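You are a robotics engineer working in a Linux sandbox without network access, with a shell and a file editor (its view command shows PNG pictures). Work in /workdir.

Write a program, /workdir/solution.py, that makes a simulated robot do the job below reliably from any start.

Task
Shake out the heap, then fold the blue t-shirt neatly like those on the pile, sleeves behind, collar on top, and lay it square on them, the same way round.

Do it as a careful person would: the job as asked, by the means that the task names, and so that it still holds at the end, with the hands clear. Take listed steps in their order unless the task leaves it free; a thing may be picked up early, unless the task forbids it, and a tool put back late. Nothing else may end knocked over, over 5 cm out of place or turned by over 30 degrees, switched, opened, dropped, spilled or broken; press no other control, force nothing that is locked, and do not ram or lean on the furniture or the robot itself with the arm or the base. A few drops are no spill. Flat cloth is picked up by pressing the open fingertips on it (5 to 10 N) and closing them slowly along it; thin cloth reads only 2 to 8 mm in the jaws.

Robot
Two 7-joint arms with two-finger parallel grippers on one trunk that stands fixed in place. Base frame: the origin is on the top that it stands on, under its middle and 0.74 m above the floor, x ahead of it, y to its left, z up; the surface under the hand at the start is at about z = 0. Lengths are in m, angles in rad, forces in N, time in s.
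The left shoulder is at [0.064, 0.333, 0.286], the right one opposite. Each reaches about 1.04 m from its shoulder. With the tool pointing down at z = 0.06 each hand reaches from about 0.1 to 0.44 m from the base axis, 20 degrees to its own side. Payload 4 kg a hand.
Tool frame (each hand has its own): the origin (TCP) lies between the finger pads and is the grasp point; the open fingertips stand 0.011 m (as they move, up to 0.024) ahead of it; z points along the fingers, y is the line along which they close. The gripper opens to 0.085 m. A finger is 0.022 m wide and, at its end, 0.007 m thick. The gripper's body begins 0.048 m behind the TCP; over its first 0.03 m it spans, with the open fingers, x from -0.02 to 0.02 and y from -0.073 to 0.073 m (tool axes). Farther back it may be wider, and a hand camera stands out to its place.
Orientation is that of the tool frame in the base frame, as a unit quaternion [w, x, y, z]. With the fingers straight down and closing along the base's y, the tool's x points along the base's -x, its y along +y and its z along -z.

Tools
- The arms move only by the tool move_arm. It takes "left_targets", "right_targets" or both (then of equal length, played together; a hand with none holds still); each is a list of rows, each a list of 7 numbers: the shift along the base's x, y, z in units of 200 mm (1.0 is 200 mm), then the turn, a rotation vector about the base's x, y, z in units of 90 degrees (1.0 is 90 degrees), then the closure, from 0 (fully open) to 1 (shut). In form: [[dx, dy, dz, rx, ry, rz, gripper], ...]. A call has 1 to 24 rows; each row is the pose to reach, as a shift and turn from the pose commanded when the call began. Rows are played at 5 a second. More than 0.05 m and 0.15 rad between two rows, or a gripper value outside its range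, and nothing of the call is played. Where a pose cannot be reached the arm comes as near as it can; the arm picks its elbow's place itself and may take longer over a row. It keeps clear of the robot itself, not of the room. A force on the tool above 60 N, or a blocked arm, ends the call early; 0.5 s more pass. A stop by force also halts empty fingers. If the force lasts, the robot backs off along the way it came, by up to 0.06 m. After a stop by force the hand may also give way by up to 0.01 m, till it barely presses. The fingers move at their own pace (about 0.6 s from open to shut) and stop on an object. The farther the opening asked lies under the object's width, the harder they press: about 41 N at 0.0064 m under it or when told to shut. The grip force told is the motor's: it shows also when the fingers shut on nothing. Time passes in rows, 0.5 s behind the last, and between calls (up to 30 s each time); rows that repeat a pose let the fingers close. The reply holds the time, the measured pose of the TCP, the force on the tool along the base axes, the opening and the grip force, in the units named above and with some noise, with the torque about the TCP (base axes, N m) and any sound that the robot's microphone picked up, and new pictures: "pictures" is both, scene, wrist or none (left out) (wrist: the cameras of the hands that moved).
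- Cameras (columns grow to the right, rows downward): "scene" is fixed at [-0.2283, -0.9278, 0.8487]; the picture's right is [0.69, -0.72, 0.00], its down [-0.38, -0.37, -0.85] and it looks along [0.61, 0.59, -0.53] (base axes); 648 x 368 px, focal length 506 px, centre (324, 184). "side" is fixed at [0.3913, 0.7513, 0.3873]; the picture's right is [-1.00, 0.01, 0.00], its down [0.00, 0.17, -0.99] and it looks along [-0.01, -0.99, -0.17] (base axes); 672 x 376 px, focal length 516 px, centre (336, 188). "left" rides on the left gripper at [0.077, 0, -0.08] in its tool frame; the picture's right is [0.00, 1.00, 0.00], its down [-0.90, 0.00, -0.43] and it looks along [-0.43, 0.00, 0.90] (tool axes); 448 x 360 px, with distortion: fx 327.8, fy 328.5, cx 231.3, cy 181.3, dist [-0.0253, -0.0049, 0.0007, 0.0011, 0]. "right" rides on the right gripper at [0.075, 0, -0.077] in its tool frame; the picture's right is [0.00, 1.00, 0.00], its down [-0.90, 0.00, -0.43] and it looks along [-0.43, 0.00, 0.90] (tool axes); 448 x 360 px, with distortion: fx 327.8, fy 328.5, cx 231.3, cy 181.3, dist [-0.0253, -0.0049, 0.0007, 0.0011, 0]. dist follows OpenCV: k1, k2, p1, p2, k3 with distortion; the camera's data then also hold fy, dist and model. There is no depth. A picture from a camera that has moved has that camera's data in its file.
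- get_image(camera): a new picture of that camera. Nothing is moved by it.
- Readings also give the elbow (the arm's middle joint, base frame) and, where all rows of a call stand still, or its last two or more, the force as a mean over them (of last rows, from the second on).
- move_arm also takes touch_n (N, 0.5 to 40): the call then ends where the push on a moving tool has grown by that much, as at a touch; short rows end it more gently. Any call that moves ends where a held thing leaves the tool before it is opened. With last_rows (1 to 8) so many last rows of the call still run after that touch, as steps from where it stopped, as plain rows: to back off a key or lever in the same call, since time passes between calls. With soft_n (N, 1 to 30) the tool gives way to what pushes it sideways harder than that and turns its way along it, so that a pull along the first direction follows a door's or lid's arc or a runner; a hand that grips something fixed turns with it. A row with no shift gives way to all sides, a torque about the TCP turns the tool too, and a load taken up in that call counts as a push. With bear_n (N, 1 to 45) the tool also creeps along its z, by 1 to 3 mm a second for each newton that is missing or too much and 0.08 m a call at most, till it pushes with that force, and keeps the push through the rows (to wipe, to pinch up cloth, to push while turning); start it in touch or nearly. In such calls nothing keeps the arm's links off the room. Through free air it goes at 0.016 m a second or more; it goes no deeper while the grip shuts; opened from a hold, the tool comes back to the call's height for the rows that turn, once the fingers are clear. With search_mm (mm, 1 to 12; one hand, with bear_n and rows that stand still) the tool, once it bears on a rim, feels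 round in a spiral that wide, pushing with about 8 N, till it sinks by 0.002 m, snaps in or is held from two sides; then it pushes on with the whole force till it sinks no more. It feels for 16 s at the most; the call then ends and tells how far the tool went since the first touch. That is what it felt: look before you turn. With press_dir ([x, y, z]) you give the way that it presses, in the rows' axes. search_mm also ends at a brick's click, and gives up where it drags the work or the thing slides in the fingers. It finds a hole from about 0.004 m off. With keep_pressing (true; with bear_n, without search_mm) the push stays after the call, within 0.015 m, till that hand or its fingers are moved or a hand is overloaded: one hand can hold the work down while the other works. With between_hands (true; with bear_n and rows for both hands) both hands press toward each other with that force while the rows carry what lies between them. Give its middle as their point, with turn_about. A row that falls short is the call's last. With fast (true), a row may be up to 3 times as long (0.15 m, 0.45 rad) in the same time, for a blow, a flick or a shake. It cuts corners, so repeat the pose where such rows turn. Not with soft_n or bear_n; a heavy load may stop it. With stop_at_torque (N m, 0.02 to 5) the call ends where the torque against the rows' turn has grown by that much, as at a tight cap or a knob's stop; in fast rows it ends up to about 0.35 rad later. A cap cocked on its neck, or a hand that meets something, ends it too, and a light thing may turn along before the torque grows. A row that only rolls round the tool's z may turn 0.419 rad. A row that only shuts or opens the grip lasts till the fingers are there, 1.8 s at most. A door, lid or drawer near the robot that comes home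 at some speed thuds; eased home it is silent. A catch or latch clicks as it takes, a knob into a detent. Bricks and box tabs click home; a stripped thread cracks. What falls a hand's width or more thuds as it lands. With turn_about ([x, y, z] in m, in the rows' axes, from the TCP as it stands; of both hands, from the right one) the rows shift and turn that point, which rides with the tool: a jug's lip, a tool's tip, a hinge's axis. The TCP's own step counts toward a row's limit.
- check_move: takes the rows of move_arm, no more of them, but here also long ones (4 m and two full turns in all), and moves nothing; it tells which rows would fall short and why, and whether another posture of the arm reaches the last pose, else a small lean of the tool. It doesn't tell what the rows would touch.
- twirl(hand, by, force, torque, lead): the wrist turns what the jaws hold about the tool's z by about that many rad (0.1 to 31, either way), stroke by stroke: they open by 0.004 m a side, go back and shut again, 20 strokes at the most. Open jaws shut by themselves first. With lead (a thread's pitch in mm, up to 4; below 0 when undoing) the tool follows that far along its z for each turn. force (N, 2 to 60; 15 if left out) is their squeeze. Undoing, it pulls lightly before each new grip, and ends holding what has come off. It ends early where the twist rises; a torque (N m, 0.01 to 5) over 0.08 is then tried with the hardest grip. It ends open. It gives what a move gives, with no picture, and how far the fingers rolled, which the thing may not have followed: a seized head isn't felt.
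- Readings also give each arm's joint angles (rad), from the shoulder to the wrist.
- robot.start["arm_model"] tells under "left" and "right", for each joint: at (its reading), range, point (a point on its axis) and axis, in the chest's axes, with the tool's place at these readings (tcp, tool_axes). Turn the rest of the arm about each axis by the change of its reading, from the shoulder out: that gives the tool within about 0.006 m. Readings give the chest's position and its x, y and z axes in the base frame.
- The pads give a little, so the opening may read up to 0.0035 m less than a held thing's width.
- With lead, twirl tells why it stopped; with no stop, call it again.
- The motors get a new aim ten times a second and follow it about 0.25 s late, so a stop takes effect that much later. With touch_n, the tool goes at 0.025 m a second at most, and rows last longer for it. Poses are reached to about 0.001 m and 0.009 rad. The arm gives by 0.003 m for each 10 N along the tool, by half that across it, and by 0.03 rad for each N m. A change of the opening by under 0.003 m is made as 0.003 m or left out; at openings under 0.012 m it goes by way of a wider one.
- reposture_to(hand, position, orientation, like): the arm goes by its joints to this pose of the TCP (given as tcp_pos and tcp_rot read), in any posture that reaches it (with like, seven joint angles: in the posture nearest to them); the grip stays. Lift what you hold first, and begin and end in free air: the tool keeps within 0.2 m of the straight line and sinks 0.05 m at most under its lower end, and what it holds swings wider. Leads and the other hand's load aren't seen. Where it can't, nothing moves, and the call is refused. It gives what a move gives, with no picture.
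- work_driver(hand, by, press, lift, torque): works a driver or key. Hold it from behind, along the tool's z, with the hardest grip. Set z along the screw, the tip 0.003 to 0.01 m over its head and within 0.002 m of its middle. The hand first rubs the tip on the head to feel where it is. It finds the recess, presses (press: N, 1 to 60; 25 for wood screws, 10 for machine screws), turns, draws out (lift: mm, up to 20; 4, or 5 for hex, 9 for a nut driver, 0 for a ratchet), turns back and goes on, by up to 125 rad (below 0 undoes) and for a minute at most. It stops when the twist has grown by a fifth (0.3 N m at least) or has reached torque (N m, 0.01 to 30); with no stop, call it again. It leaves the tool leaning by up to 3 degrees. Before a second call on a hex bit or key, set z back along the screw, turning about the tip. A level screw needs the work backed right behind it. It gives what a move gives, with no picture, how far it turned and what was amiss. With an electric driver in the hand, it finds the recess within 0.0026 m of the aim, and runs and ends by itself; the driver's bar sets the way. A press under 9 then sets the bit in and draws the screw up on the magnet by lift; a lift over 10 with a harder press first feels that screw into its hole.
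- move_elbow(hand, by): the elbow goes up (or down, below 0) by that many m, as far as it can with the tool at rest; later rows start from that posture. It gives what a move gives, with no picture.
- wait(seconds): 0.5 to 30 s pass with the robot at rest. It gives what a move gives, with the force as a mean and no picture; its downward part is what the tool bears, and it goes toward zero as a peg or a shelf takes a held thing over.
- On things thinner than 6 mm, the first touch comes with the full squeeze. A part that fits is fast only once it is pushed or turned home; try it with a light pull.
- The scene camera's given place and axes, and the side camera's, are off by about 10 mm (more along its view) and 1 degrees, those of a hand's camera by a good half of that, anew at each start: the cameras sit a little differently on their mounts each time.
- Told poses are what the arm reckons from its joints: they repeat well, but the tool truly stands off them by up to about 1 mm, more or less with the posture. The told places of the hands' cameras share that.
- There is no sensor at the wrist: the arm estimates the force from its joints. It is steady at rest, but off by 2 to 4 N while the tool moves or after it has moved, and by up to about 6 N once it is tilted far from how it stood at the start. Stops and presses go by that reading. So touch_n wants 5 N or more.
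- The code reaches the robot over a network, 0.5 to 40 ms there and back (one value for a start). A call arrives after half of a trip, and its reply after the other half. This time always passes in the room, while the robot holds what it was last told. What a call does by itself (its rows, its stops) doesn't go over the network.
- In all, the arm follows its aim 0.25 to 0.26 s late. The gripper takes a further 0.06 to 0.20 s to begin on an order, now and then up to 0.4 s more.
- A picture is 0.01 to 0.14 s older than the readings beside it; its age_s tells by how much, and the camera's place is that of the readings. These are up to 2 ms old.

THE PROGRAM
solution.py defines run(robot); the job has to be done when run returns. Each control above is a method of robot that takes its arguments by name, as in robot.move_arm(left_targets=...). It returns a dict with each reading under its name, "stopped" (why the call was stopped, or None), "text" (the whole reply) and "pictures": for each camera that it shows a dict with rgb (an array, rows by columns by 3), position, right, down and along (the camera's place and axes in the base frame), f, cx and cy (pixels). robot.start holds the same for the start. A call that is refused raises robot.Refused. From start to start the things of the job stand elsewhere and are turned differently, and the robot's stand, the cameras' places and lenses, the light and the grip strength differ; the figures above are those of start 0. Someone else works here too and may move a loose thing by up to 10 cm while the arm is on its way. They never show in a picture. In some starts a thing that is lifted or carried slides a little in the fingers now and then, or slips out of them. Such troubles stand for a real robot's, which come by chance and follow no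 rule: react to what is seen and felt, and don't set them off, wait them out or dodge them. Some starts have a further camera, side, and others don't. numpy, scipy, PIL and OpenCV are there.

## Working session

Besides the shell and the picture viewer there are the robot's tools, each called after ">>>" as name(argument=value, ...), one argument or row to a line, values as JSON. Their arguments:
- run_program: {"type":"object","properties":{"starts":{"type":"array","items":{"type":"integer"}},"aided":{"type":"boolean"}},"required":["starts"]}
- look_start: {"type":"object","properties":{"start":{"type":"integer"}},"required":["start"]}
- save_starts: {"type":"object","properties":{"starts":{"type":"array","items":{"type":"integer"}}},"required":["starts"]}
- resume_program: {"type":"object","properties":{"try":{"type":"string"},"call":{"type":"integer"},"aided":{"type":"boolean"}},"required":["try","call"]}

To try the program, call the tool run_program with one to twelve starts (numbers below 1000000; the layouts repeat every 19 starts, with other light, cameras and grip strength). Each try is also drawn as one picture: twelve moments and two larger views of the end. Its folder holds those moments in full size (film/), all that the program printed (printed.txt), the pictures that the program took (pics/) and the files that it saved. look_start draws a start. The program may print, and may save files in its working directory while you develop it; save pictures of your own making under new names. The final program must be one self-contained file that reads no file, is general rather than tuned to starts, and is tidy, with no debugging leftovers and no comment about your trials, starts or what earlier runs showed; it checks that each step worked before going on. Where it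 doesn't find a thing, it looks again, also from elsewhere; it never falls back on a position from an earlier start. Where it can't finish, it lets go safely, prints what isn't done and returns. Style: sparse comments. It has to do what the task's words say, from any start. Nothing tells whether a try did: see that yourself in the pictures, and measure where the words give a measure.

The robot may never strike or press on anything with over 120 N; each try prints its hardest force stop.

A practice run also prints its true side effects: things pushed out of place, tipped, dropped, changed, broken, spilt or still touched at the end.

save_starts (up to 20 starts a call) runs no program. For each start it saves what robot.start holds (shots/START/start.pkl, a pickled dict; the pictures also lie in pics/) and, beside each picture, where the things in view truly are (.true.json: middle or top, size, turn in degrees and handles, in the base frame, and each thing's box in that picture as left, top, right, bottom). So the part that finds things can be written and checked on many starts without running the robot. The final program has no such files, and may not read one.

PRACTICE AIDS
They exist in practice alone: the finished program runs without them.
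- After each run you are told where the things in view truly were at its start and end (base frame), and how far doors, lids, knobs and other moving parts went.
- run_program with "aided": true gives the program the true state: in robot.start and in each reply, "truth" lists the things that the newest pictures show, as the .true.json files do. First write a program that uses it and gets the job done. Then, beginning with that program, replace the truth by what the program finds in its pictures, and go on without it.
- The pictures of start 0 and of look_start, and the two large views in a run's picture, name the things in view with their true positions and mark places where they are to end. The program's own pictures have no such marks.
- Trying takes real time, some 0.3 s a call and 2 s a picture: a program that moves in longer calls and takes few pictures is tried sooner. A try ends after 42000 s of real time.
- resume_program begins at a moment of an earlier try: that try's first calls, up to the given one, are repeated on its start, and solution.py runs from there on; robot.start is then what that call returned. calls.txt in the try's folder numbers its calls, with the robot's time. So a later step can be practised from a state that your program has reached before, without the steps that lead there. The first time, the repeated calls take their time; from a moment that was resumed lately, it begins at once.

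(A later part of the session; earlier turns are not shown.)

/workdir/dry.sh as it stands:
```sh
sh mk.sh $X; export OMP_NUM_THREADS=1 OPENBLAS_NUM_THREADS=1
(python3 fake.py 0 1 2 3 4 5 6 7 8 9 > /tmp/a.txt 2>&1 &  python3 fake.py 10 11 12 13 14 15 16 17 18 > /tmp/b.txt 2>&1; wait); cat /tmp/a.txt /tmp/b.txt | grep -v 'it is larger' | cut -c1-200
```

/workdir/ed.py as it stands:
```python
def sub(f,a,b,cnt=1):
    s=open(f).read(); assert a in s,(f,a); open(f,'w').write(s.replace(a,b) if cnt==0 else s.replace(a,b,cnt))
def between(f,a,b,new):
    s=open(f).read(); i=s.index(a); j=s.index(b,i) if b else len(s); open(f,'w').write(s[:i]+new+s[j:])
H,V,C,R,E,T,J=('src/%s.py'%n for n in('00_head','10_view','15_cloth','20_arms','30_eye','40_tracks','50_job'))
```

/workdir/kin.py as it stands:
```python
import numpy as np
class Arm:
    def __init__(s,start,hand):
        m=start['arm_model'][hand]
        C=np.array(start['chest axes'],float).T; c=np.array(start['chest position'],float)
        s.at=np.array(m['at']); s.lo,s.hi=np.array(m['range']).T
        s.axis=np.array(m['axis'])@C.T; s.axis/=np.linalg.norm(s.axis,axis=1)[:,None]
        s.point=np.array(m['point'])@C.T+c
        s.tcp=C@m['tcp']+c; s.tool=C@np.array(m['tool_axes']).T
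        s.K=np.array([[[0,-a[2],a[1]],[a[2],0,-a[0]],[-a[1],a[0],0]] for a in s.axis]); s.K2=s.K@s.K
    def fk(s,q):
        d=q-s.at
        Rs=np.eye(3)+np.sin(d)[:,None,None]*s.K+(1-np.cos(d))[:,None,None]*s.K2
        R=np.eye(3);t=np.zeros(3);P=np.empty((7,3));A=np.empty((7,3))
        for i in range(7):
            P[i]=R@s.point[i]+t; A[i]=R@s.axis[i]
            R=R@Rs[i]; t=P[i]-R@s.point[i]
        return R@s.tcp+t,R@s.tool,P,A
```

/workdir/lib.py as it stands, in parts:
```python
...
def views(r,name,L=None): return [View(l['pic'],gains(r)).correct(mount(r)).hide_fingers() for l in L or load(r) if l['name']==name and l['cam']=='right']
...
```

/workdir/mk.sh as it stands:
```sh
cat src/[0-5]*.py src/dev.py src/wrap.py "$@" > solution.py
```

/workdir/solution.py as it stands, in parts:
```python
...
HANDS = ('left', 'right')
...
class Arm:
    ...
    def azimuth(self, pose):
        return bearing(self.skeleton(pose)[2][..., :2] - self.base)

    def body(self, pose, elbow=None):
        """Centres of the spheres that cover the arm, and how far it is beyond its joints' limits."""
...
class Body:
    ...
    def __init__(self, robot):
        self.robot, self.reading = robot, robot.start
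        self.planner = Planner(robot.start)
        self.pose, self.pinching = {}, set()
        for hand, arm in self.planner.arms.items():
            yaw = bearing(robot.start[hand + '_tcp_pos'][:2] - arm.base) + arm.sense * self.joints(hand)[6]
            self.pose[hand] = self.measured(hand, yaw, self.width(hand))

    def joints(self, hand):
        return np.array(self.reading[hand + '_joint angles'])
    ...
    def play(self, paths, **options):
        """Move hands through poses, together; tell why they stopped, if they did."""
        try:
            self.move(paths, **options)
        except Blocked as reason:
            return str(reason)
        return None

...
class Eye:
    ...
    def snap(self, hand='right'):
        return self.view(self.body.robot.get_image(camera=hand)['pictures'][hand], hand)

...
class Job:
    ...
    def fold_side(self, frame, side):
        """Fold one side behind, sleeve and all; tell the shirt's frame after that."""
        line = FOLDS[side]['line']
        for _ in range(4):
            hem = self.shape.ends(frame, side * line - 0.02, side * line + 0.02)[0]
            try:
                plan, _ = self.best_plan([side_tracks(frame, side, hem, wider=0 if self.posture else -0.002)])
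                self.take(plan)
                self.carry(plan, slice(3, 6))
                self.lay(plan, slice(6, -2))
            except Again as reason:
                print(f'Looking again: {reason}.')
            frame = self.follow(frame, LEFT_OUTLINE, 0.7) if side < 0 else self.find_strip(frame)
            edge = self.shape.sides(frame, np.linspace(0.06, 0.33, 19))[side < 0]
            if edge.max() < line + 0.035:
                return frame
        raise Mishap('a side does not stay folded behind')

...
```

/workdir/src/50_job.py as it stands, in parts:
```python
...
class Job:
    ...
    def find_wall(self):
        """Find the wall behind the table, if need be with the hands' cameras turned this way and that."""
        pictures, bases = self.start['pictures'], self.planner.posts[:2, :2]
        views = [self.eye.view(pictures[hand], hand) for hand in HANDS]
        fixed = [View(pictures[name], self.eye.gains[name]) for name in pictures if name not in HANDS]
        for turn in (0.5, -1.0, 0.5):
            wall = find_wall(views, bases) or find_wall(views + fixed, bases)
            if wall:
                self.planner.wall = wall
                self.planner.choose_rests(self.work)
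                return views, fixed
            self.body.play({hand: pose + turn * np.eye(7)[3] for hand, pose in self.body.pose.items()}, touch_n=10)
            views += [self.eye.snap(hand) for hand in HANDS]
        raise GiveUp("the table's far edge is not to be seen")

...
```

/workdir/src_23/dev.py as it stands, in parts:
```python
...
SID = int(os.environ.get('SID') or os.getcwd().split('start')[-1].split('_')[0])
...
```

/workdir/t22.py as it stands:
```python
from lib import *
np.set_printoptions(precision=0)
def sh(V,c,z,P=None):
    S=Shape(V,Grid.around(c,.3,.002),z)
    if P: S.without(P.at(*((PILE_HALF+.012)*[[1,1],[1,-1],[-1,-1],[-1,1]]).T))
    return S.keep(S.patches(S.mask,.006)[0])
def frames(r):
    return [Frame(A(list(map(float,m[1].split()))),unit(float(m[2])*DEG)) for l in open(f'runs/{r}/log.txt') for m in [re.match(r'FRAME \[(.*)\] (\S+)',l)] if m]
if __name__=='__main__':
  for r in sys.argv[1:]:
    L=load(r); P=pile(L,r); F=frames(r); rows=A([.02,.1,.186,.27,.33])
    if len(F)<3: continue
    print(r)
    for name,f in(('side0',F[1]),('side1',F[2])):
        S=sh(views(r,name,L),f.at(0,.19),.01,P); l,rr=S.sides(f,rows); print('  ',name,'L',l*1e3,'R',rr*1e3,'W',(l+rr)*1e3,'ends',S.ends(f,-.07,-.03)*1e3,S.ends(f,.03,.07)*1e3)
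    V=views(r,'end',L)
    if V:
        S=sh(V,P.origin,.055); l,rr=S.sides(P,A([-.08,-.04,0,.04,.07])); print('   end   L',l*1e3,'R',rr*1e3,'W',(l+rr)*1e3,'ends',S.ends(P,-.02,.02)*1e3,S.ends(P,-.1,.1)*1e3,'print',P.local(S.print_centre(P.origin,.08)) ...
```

```bash
cd /workdir && cat > /tmp/nowall.py <<'E'
_fw = find_wall; _n = [0]
def find_wall(v, b):
    _n[0] += 1
    return None if _n[0] <= (4 if SID < 10 else 99) else _fw(v, b)
E
sh mk.sh /tmp/nowall.py; export OMP_NUM_THREADS=1 OPENBLAS_NUM_THREADS=1; (python3 fake.py 0 6 > /tmp/a.txt 2>&1 & python3 fake.py 3 12 > /tmp/b.txt 2>&1; wait); cut -c1-200 /tmp/a.txt /tmp/b.txt; head -8 /tmp/dry/6/log.txt | cut -c1-220; sh dry.sh | grep -v -e "^Stopped: the loose shirt is not" -e "^Not done: the shirt is not neatly"; rm -rf src_24; cp -r src src_24
```

```text
Folding it anew: the shirt lies on the pile, but it is larger than those below.
Stopped: the loose shirt is not to be seen.
Not done: the shirt is not neatly folded and stacked.
0 0 sim 213 s cpu 35 {'gap': (0.065, 98), 'rep': 7} ['0.0', '0.4', '0.0', '0.0', '0.2', '0.0', '0.0']
Folding it anew: the shirt lies on the pile, but it is larger than those below.
Stopped: the loose shirt is not to be seen.
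Not done: the shirt is not neatly folded and stacked.
6 6 sim 321 s cpu 36 {'rep': 35, 'gap': (0.005, 78), 'rj7': (0.12, 8)} ['2.5', '3.5', '0.0', '0.0', '0.0', '0.1', '0.0']
Folding it anew: the shirt lies on the pile, but it is larger than those below.
Stopped: the loose shirt is not to be seen.
Not done: the shirt is not neatly folded and stacked.
3 3 sim 205 s cpu 29 {'rep': 7, 'gap': (0.036, 65), 'rj7': (0.12, 3)} ['0.0', '0.0', '0.0', '0.1', '0.2', '0.0', '0.0']
Stopped: the table's far edge is not to be seen.
Not done: the shirt is not shaken out, folded or stacked.
12 12 sim 8 s cpu 1 {'lwall': (0.06, 7), 'gap': (0.256, 1), 'rep': 1, 'rj7': (0.15, 7)} []
#1 t=2.0 reposture r0 2.0s/0 | r [ 0.272 -0.37   0.27 ] F[0 0 0] w0.0050 q[-0.2 -0.2  0.   2.1  0.   1.2 -3. ]  
#2 t=3.3 move_arm r4 1.3s/0 touch_n | l [0.279 0.56  0.27 ] F[0 0 0] w0.0050 q[-0.8  0.1 -0.   1.9  0.   1.2 -2.8] | r [ 0.272 -0.37   0.27 ] F[0 0 0] w0.0050 q[-0.1 -0.2  0.1  2.1  0.   1.2 -2.5]  
#5 t=4.4 move_arm r3 1.1s/0 touch_n | l [0.279 0.56  0.27 ] F[0 0 0] w0.0050 q[-0.8  0.1 -0.   1.9  0.   1.2 -2.4] | r [ 0.272 -0.37   0.27 ] F[0 0 0] w0.0050 q[-0.2 -0.2  0.   2.1  0.   1.2 -2.8]  
#6 t=6.4 reposture r0 2.0s/0 | r [ 0.272 -0.37   0.27 ] F[0 0 0] w0.0050 q[-0.9 -0.2 -0.6  2.1 -0.1  1.2 -2.6]  
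#7 t=7.5 move_arm r3 1.1s/0 touch_n | l [0.279 0.56  0.27 ] F[0 0 0] w0.0050 q[-0.9  0.1 -0.1  1.9  0.   1.2 -2.1] | r [ 0.272 -0.37   0.27 ] F[0 0 0] w0.0050 q[-1.  -0.2 -0.6  2.1 -0.1  1.2 -3. ]  
#8 t=8.4 move_arm r2 0.9s/0 touch_n | l [0.279 0.56  0.27 ] F[0 0 0] w0.0050 q[-0.9  0.1 -0.1  1.9  0.   1.2 -1.8] | r [ 0.272 -0.37   0.27 ] F[0 0 0] w0.0050 q[-1.1 -0.2 -0.7  2.1 -0.2  1.2 -3.2]  
#11 t=9.5 move_arm r3 1.1s/0 | l [0.318 0.498 0.288] F[0 0 0] w0.0050 q[-0.8  0.  -0.2  1.9  0.   1.2 -1.7] | r [ 0.284 -0.352  0.288] F[0 0 0] w0.0050 q[-1.  -0.2 -0.7  2.  -0.1  1.3 -3. ]  
#12 t=14.8 move_arm r24 5.3s/0 | l [0.125 0.107 0.414] F[0 0 0] w0.0050 q[ 0.2 -0.3 -0.7  1.7 -0.2  1.7  0.1] | r [ 0.297 -0.161  0.427] F[0 0 0] w0.0050 q[-0.2 -0.3 -0.6  1.7 -0.2  1.5 -1.1]  
0 0 sim 207 s cpu 31 {'gap': (0.047, 97), 'rep': 7} ['0.0', '0.5', '0.0', '0.0', '0.2', '0.0', '0.0']
1 1 sim 190 s cpu 26 {'rep': 8, 'gap': (0.015, 42)} ['0.2', '2.4', '0.0', '0.0', '0.0', '0.0', '0.0']
2 2 sim 196 s cpu 24 {'rep': 6, 'gap': (0.024, 86)} ['0.4', '0.5', '0.0', '0.0', '0.1', '0.0', '0.0']
3 3 sim 198 s cpu 28 {'rep': 6, 'gap': (0.027, 61)} ['0.0', '0.0', '0.0', '0.1', '0.2', '0.0', '0.0']
4 4 sim 216 s cpu 29 {'rep': 7, 'gap': (0.017, 100), 'lwall': (0.105, 55)} ['0.0', '0.3', '0.0', '0.0', '0.1', '0.0', '0.0']
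5 5 sim 184 s cpu 21 {'rep': 8, 'gap': (0.016, 93), 'lwall': (0.103, 31)} ['0.4', '0.4', '0.0', '0.0', '0.0', '0.2', '0.2']
6 6 sim 315 s cpu 39 {'rep': 34, 'gap': (0.005, 70)} ['2.5', '3.5', '0.0', '0.0', '0.0', '0.1', '0.0']
7 7 sim 206 s cpu 26 {'rep': 12, 'gap': (0.018, 17), 'lwall': (0.104, 39)} ['0.0', '0.1', '0.0', '0.8', '0.9', '0.0', '0.0']
8 8 sim 180 s cpu 24 {'gap': (0.025, 44), 'rep': 3, 'lwall': (0.093, 71)} ['0.0', '0.1', '0.0', '0.0', '0.1', '0.0', '0.0']
9 9 sim 188 s cpu 21 {'gap': (0.025, 91), 'lwall': (0.102, 24), 'rep': 2} ['0.0', '0.3', '0.0', '0.0', '0.1', '0.0', '0.0']
10 10 sim 196 s cpu 23 {'rep': 6, 'gap': (0.024, 90), 'lwall': (0.108, 30), 'rj4': (0.0, 44)} ['0.3', '0.5', '0.0', '0.0', '0.1', '0.0', '0.0']
11 11 sim 183 s cpu 26 {'gap': (0.029, 91), 'lwall': (0.106, 17), 'rep': 4} ['0.0', '0.5', '0.0', '0.0', '0.1', '0.0', '0.0']
12 12 sim 213 s cpu 29 {'rep': 10, 'gap': (0.015, 53), 'lwall': (0.102, 55)} ['0.1', '0.2', '0.0', '0.0', '0.0', '0.0', '1.6']
13 13 sim 204 s cpu 29 {'gap': (0.023, 42), 'lwall': (0.102, 37), 'rep': 7} ['0.0', '0.1', '0.0', '0.0', '0.0', '0.0', '0.6']
14 14 sim 193 s cpu 26 {'gap': (0.016, 83), 'rep': 4, 'lwall': (0.108, 54)} ['0.0', '0.4', '0.0', '0.0', '0.1', '0.0', '0.0']
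15 15 sim 210 s cpu 33 {'gap': (0.063, 135), 'rep': 7} ['0.1', '0.1', '0.0', '0.1', '0.4', '0.0', '0.0']
16 16 sim 194 s cpu 29 {'rep': 5, 'gap': (0.015, 87), 'lwall': (0.103, 20)} ['0.0', '0.5', '0.0', '0.0', '0.1', '0.0', '0.0']
17 17 sim 208 s cpu 24 {'rep': 8, 'gap': (0.015, 17)} ['0.1', '0.5', '0.0', '0.0', '0.2', '0.0', '0.0']
18 18 sim 224 s cpu 30 {'gap': (0.02, 65), 'rep': 12} ['0.0', '0.3', '0.0', '0.0', '0.1', '0.0', '0.0']
```

```bash
cd /workdir && python3 - <<'E'
from ed import *
sub(J,"""        for turn in (0.5, -1.0, 0.5):
""","""        for _ in range(4):
""")
sub(J,"""            self.body.play({hand: pose + turn * np.eye(7)[3] for hand, pose in self.body.pose.items()}, touch_n=10)
            views += [self.eye.snap(hand) for hand in HANDS]
""","""            for hand, arm in self.planner.arms.items():
                pose = self.body.pose[hand]
                self.body.play({hand: pose - np.copysign(0.7, pose[3] - arm.azimuth(pose)) * np.eye(7)[3]}, touch_n=10)
                views.append(self.eye.snap(hand))
""")
sub(J,"if need be with the hands' cameras turned this way and that.","if need be with the hands' cameras turned elsewhere.")
E
awk 'length>120{print FILENAME":"FNR": "length": "$0}' src/[0-5]*.py
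sh mk.sh /tmp/nowall.py; export OMP_NUM_THREADS=1 OPENBLAS_NUM_THREADS=1; (python3 fake.py 6 > /tmp/a.txt 2>&1 & python3 fake.py 3 12 > /tmp/b.txt 2>&1; wait); cut -c1-200 /tmp/a.txt /tmp/b.txt; sh mk.sh; rm -rf src_24; cp -r src src_24; tail -5 solution.py | cut -c1-150
```

```text
Folding it anew: the shirt lies on the pile, but it is larger than those below and it reaches over their edges.
Stopped: the loose shirt is not to be seen.
Not done: the shirt is not neatly folded and stacked.
6 6 sim 319 s cpu 37 {'rep': 33, 'gap': (-0.0, 75)} ['2.4', '3.5', '0.0', '0.0', '0.0', '0.1', '0.0']
Folding it anew: the shirt lies on the pile, but it is larger than those below.
Stopped: the loose shirt is not to be seen.
Not done: the shirt is not neatly folded and stacked.
3 3 sim 204 s cpu 29 {'rep': 7, 'gap': (0.022, 59)} ['0.0', '0.0', '0.0', '0.1', '0.2', '0.0', '0.0']
Stopped: the table's far edge is not to be seen.
Not done: the shirt is not shaken out, folded or stacked.
12 12 sim 16 s cpu 2 {'rep': 1, 'lwall': (0.075, 2), 'gap': (0.333, 2)} []

def _leans(p):
    o = np.sign(dot(unit(p.paths[:, 1, 3]), p.paths[:, 1, :2] - p.paths[::-1, 1, :2]))[:, None]
    return np.round((o * p.paths[..., 4])[:, [1, 4, 7, 9, 12]] / DEG).astype(int).tolist()
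_wrap(Planner, 'tuck', None, lambda s, o, tok, t, p: log('TUCK', _leans(p), '->', _leans(o), 'strain %.1f -> %.1f' % (p.strain, o.strain)))
```

>>> run_program(
  starts=[703,704,705,706,707,708,709,710,711,712,728,747],
)

```text
start 703: the program ran to its end; ended at 210 s after 102 calls; force stops 0; side effects: none; picture: runs/024_start703/film.png
truly, at the start (base frame, m): blue t-shirt middle [0.473, -0.26, 0.034], its own corners (two of the hem, then the upper outer ends) [[0.379, -0.24, 0.002], [0.455, -0.294, 0.001], [0.518, -0.349, 0.001], [0.475, -0.156, 0.001]], the middle of its top edge [0.579, -0.256, 0.009], 24% lying open; folded blue t-shirt middle [0.261, -0.486, 0.03], turned -77.0 degrees
truly, at the end (base frame, m): blue t-shirt middle [0.244, -0.491, 0.058], its own corners (two of the hem, then the upper outer ends) [[0.316, -0.452, 0.061], [0.307, -0.498, 0.054], [0.283, -0.497, 0.059], [0.28, -0.465, 0.068]], the middle of its top edge [0.33, -0.468, 0.042], 25% lying open; folded blue t-shirt middle [0.261, -0.486, 0.03], turned -77.0 degrees; folded blue t-shirt middle [0.254, -0.479, 0.01], turned -80.0 degrees; label feeder middle [0.216, 0.42, 0.038], turned -90.0 degrees
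The shirt lies folded on the pile.

start 704: the program ran to its end; ended at 187 s after 99 calls; force stops 0; side effects: none; picture: runs/024_start704/film.png
truly, at the start (base frame, m): blue t-shirt middle [0.431, 0.029, 0.034], its own corners (two of the hem, then the upper outer ends) [[0.374, -0.048, 0.002], [0.454, -0.001, 0.001], [0.53, 0.033, 0.001], [0.337, 0.074, 0.001]], the middle of its top edge [0.471, 0.127, 0.009], 23% lying open; folded blue t-shirt middle [0.365, -0.295, 0.03], turned -33.0 degrees; folded blue t-shirt middle [0.355, -0.295, 0.01], turned -35.0 degrees
truly, at the end (base frame, m): blue t-shirt middle [0.359, -0.308, 0.056], its own corners (two of the hem, then the upper outer ends) [[0.368, -0.227, 0.051], [0.418, -0.273, 0.047], [0.398, -0.275, 0.047], [0.37, -0.258, 0.05]], the middle of its top edge [0.422, -0.224, 0.042], 28% lying open; folded blue t-shirt middle [0.355, -0.295, 0.01], turned -35.0 degrees
The shirt lies folded on the pile.

start 705: the program ran to its end; ended at 168 s after 93 calls; force stops 0; side effects: none; picture: runs/024_start705/film.png
truly, at the start (base frame, m): blue t-shirt middle [0.37, -0.049, 0.034], its own corners (two of the hem, then the upper outer ends) [[0.326, -0.134, 0.002], [0.398, -0.075, 0.001], [0.468, -0.03, 0.001], [0.27, -0.018, 0.001]], the middle of its top edge [0.395, 0.054, 0.009], 23% lying open; folded blue t-shirt middle [0.361, -0.32, 0.03], turned -39.0 degrees; folded blue t-shirt middle [0.353, -0.32, 0.01], turned -41.0 degrees
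truly, at the end (base frame, m): blue t-shirt middle [0.354, -0.328, 0.056], its own corners (two of the hem, then the upper outer ends) [[0.365, -0.239, 0.045], [0.427, -0.28, 0.047], [0.363, -0.301, 0.053], [0.361, -0.281, 0.059]], the middle of its top edge [0.424, -0.254, 0.042], 27% lying open; folded blue t-shirt middle [0.361, -0.32, 0.03], turned -39.0 degrees; folded blue t-shirt middle [0.353, -0.32, 0.01], turned -41.0 degrees
The shirt lies folded on the pile.

start 706: the program ran to its end; ended at 202 s after 104 calls; force stops 0; side effects: none; picture: runs/024_start706/film.png
truly, at the start (base frame, m): blue t-shirt middle [0.455, 0.024, 0.034], its own corners (two of the hem, then the upper outer ends) [[0.363, -0.001, 0.002], [0.455, -0.014, 0.001], [0.536, -0.034, 0.001], [0.41, 0.118, 0.001]], the middle of its top edge [0.548, 0.076, 0.009], 24% lying open; folded blue t-shirt middle [0.253, -0.228, 0.03], turned -85.0 degrees; folded blue t-shirt middle [0.247, -0.223, 0.01], turned -88.0 degrees
truly, at the end (base frame, m): blue t-shirt middle [0.241, -0.229, 0.056], its own corners (two of the hem, then the upper outer ends) [[0.307, -0.204, 0.066], [0.297, -0.267, 0.057], [0.293, -0.255, 0.051], [0.287, -0.214, 0.049]], the middle of its top edge [0.341, -0.22, 0.043], 27% lying open; folded blue t-shirt middle [0.253, -0.228, 0.03], turned -85.0 degrees; folded blue t-shirt middle [0.247, -0.223, 0.01], turned -88.0 degrees
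truly, parts that move: dispatch carton front flap turns from -90 (shut) to 60 (open) degrees: 6 at the start, 6 to 6 on the way, 6 at the end; dispatch carton left flap turns from -90 (shut) to 60 (open) degrees: 7 at the start, 7 to 7 on the way, 7 at the end
The shirt lies folded on the pile.

start 707: the program ran to its end; ended at 203 s after 106 calls; force stops 0; side effects: none; picture: runs/024_start707/film.png
truly, at the start (base frame, m): blue t-shirt middle [0.501, -0.142, 0.034], its own corners (two of the hem, then the upper outer ends) [[0.44, -0.216, 0.002], [0.522, -0.173, 0.001], [0.6, -0.142, 0.001], [0.409, -0.092, 0.001]], the middle of its top edge [0.545, -0.045, 0.009], 23% lying open; folded blue t-shirt middle [0.347, -0.482, 0.03], turned -55.0 degrees; folded blue t-shirt middle [0.338, -0.483, 0.01], turned -57.0 degrees
truly, at the end (base frame, m): blue t-shirt middle [0.334, -0.489, 0.056], its own corners (two of the hem, then the upper outer ends) [[0.375, -0.418, 0.045], [0.409, -0.465, 0.045], [0.349, -0.47, 0.052], [0.364, -0.463, 0.066]], the middle of its top edge [0.423, -0.436, 0.042], 27% lying open; folded blue t-shirt middle [0.338, -0.483, 0.01], turned -57.0 degrees; dispatch carton front flap middle [0.438, -0.763, -0.03], turned to 6.0 degrees (shut -90.0, open 60.0)
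truly, parts that move: dispatch carton front flap turns from -90 (shut) to 60 (open) degrees: 6 at the start, 6 to 6 on the way, 6 at the end
The shirt lies folded on the pile.

start 708: the program ran to its end; ended at 173 s after 97 calls; force stops 0; side effects: none; picture: runs/024_start708/film.png
truly, at the start (base frame, m): blue t-shirt middle [0.451, -0.077, 0.034], its own corners (two of the hem, then the upper outer ends) [[0.368, -0.124, 0.002], [0.46, -0.114, 0.001], [0.543, -0.114, 0.001], [0.383, 0.003, 0.001]], the middle of its top edge [0.528, -0.004, 0.009], 23% lying open; folded blue t-shirt middle [0.384, -0.316, 0.03], turned -21.0 degrees; folded blue t-shirt middle [0.374, -0.318, 0.01], turned -24.0 degrees
truly, at the end (base frame, m): blue t-shirt middle [0.385, -0.325, 0.056], its own corners (two of the hem, then the upper outer ends) [[0.369, -0.237, 0.046], [0.461, -0.267, 0.049], [0.431, -0.29, 0.055], [0.399, -0.285, 0.045]], the middle of its top edge [0.423, -0.237, 0.042], 28% lying open; folded blue t-shirt middle [0.384, -0.316, 0.03], turned -21.0 degrees; folded blue t-shirt middle [0.374, -0.318, 0.01], turned -24.0 degrees
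The shirt lies folded on the pile.

start 709: the program ran to its end; ended at 307 s after 153 calls; force stops 0; side effects: none; picture: runs/024_start709/film.png
truly, at the start (base frame, m): blue t-shirt middle [0.19, -0.191, 0.034], its own corners (two of the hem, then the upper outer ends) [[0.094, -0.186, 0.002], [0.178, -0.227, 0.001], [0.248, -0.271, 0.001], [0.175, -0.087, 0.001]], the middle of its top edge [0.294, -0.17, 0.009], 23% lying open; label feeder middle [-0.034, 0.52, 0.038], turned -90.0 degrees
truly, at the end (base frame, m): blue t-shirt middle [-0.142, -0.376, 0.06], its own corners (two of the hem, then the upper outer ends) [[-0.12, -0.285, 0.059], [-0.075, -0.404, 0.061], [-0.097, -0.412, 0.065], [-0.106, -0.334, 0.066]], the middle of its top edge [-0.05, -0.377, 0.048], 25% lying open; folded blue t-shirt middle [-0.14, -0.376, 0.03], turned -85.0 degrees; folded blue t-shirt middle [-0.146, -0.37, 0.01], turned -87.0 degrees
truly, parts that move: dispatch carton front flap turns from -90 (shut) to 60 (open) degrees: 6 at the start, 6 to 6 on the way, 6 at the end; dispatch carton left flap turns from -90 (shut) to 60 (open) degrees: 7 at the start, 7 to 7 on the way, 7 at the end
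The shirt lies folded on the pile.

start 710: the program ran to its end; ended at 208 s after 107 calls; force stops 0; side effects: none; picture: runs/024_start710/film.png
truly, at the start (base frame, m): blue t-shirt middle [0.573, -0.176, 0.034], its own corners (two of the hem, then the upper outer ends) [[0.547, -0.268, 0.002], [0.606, -0.197, 0.001], [0.665, -0.138, 0.001], [0.469, -0.167, 0.001]], the middle of its top edge [0.577, -0.07, 0.009], 24% lying open; folded blue t-shirt middle [0.507, -0.487, 0.03], turned -67.0 degrees; folded blue t-shirt middle [0.497, -0.489, 0.01], turned -70.0 degrees
truly, at the end (base frame, m): blue t-shirt middle [0.494, -0.49, 0.059], its own corners (two of the hem, then the upper outer ends) [[0.527, -0.397, 0.049], [0.558, -0.481, 0.042], [0.514, -0.466, 0.046], [0.532, -0.46, 0.059]], the middle of its top edge [0.596, -0.455, 0.049], 27% lying open; folded blue t-shirt middle [0.507, -0.487, 0.03], turned -67.0 degrees; folded blue t-shirt middle [0.497, -0.489, 0.01], turned -70.0 degrees
truly, parts that move: dispatch carton front flap turns from -90 (shut) to 60 (open) degrees: 6 at the start, 6 to 6 on the way, 6 at the end
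The shirt lies folded on the pile.

start 711: the program ran to its end; ended at 180 s after 102 calls; force stops 0; side effects: none; picture: runs/024_start711/film.png
truly, at the start (base frame, m): blue t-shirt middle [0.352, 0.001, 0.034], its own corners (two of the hem, then the upper outer ends) [[0.305, -0.082, 0.002], [0.379, -0.026, 0.001], [0.451, 0.016, 0.001], [0.253, 0.035, 0.001]], the middle of its top edge [0.381, 0.103, 0.009], 24% lying open; folded blue t-shirt middle [0.322, -0.396, 0.03], turned -67.0 degrees
truly, at the end (base frame, m): blue t-shirt middle [0.308, -0.404, 0.056], its own corners (two of the hem, then the upper outer ends) [[0.35, -0.366, 0.057], [0.386, -0.395, 0.048], [0.361, -0.384, 0.061], [0.338, -0.372, 0.063]], the middle of its top edge [0.398, -0.365, 0.044], 28% lying open; folded blue t-shirt middle [0.322, -0.396, 0.03], turned -67.0 degrees; folded blue t-shirt middle [0.312, -0.397, 0.01], turned -69.0 degrees; dispatch carton front flap middle [0.368, -0.693, -0.03], turned to 6.0 degrees (shut -90.0, open 60.0)
truly, parts that move: dispatch carton front flap turns from -90 (shut) to 60 (open) degrees: 6 at the start, 6 to 6 on the way, 6 at the end
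The shirt lies folded on the pile.

start 712: the program ran to its end; ended at 178 s after 99 calls; force stops 0; side effects: none; picture: runs/024_start712/film.png
truly, at the start (base frame, m): blue t-shirt middle [0.442, -0.035, 0.034], its own corners (two of the hem, then the upper outer ends) [[0.366, -0.093, 0.002], [0.456, -0.071, 0.001], [0.539, -0.059, 0.001], [0.364, 0.035, 0.001]], the middle of its top edge [0.508, 0.048, 0.009], 24% lying open; folded blue t-shirt middle [0.401, -0.299, 0.03], turned -43.0 degrees; folded blue t-shirt middle [0.394, -0.3, 0.01], turned -45.0 degrees
truly, at the end (base frame, m): blue t-shirt middle [0.396, -0.309, 0.057], its own corners (two of the hem, then the upper outer ends) [[0.429, -0.231, 0.047], [0.447, -0.287, 0.049], [0.424, -0.291, 0.053], [0.421, -0.272, 0.055]], the middle of its top edge [0.467, -0.238, 0.042], 28% lying open; folded blue t-shirt middle [0.401, -0.299, 0.03], turned -43.0 degrees; folded blue t-shirt middle [0.394, -0.3, 0.01], turned -45.0 degrees
The shirt lies folded on the pile.

start 728: the program ran to its end; ended at 883 s after 401 calls; force stops 0; side effects: none; picture: runs/024_start728/film.png
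truly, at the start (base frame, m): blue t-shirt middle [0.19, -0.191, 0.034], its own corners (two of the hem, then the upper outer ends) [[0.094, -0.186, 0.002], [0.178, -0.227, 0.001], [0.248, -0.271, 0.001], [0.175, -0.087, 0.001]], the middle of its top edge [0.294, -0.17, 0.009], 23% lying open; label feeder middle [-0.034, 0.52, 0.038], turned -90.0 degrees
truly, at the end (base frame, m): blue t-shirt middle [-0.146, -0.377, 0.057], its own corners (two of the hem, then the upper outer ends) [[-0.077, -0.351, 0.051], [-0.073, -0.388, 0.054], [-0.118, -0.364, 0.064], [-0.103, -0.333, 0.059]], the middle of its top edge [-0.046, -0.381, 0.053], 27% lying open; folded blue t-shirt middle [-0.14, -0.376, 0.03], turned -85.0 degrees; folded blue t-shirt middle [-0.146, -0.37, 0.01], turned -87.0 degrees
truly, parts that move: dispatch carton front flap turns from -90 (shut) to 60 (open) degrees: 6 at the start, 6 to 6 on the way, 6 at the end
Folding it anew: the shirt lies on the pile, but it is not square.
The shirt lies folded on the pile.

start 747: the program ran to its end; ended at 1184 s after 468 calls; force stops 0; side effects: none; picture: runs/024_start747/film.png
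truly, at the start (base frame, m): blue t-shirt middle [0.19, -0.191, 0.034], its own corners (two of the hem, then the upper outer ends) [[0.094, -0.186, 0.002], [0.178, -0.227, 0.001], [0.248, -0.271, 0.001], [0.175, -0.087, 0.001]], the middle of its top edge [0.294, -0.17, 0.009], 23% lying open; label feeder middle [-0.034, 0.52, 0.038], turned -90.0 degrees
truly, at the end (base frame, m): blue t-shirt middle [0.28, -0.039, 0.007], its own corners (two of the hem, then the upper outer ends) [[0.367, 0.171, 0.002], [0.247, 0.0, 0.002], [0.385, -0.249, 0.025], [0.107, 0.073, 0.004]], the middle of its top edge [0.182, -0.147, 0.002], 68% lying open
truly, parts that move: mailer right front ear turns from 90 (shut) to 0 (open) degrees: -0 at the start, -0 to -0 on the way, -0 at the end; mailer front wall turns from 90 (shut) to 0 (open) degrees: 0 at the start, 0 to 0 on the way, 0 at the end; mailer left front ear turns from 90 (shut) to 0 (open) degrees: -0 at the start, -0 to -0 on the way, -0 at the end; dispatch carton front flap turns from -90 (shut) to 60 (open) degrees: 6 at the start, 6 to 6 on the way, 6 at the end
Folding it anew: the shirt lies on the pile, but it is not square.
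Starting anew: the cloth slipped from a hand.
Looking again: stopped in row 4 (left hand): the arm was blocked (upper arm on something outside); the commanded pose is now the measured one.
Looking again: stopped in row 4 (left hand): the arm was blocked (upper arm on something outside); the commanded pose is now the measured one.
Looking again: stopped in row 4 (left hand): the arm was blocked (upper arm on something outside); the commanded pose is now the measured one.
Starting anew: a pose is out of reach.
Stopped: the shirt does not come to lie open.
Not done: the shirt is not neatly folded and stacked.
```

```bash
cd /workdir && python3 t70.py $(cd runs; ls -d 024_*)
```

```text
703  0  size [161. 196.] lo [ -78. -107.] hi [83. 88.] W [151. 152. 157. 161. 156.] fill 0.92 turn -2.5 print [-2, -19]
704  1  size [176. 203.] lo [ -91. -105.] hi [84. 98.] W [152. 159. 167. 176. 174.] fill 0.90 turn -2.3 print [-3, -8]
705  2  size [166. 197.] lo [ -79. -101.] hi [87. 96.] W [150. 153. 162. 166. 154.] fill 0.92 turn 1.4 print [-4, -7]
706  3  size [171. 195.] lo [-82. -99.] hi [90. 96.] W [153. 153. 162. 170. 167.] fill 0.88 turn -3.7 print [-1, -10]
707  4  size [164. 202.] lo [ -82. -105.] hi [83. 98.] W [153. 156. 161. 164. 163.] fill 0.92 turn -1.3 print [-4, -12]
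708  5  size [179. 193.] lo [ -97. -101.] hi [82. 92.] W [155. 160. 173. 179. 175.] fill 0.89 turn -2.8 print [-6, -10]
709  6  size [174. 190.] lo [-81. -93.] hi [93. 96.] W [142. 155. 168. 175. 166.] fill 0.88 turn -2.7 print [1, -8]
710  7  size [175. 199.] lo [ -79. -100.] hi [96. 99.] W [156. 152. 167. 174. 152.] fill 0.87 turn -0.9 print [-3, -10]
711  8  size [176. 195.] lo [ -96. -106.] hi [80. 89.] W [156. 160. 166. 177. 170.] fill 0.89 turn 0.2 print [2, -16]
712  9  size [178. 197.] lo [ -92. -102.] hi [86. 95.] W [155. 161. 171. 178. 173.] fill 0.89 turn 2.0 print [3, -6]
728  6  size [191. 206.] lo [-86. -95.] hi [104. 111.] W [139. 155. 181. 191. 183.] fill 0.81 turn 4.6 print [-9, -11]
728  6 _2 size [170. 195.] lo [-90. -97.] hi [79. 98.] W [155. 157. 159. 167. 163.] fill 0.90 turn 4.0 print [-1, -10]
747  6  size [195. 193.] lo [-90. -99.] hi [105.  93.] W [137. 147. 171. 187. 197.] fill 0.81 turn 4.9 print [-19, -14]
```

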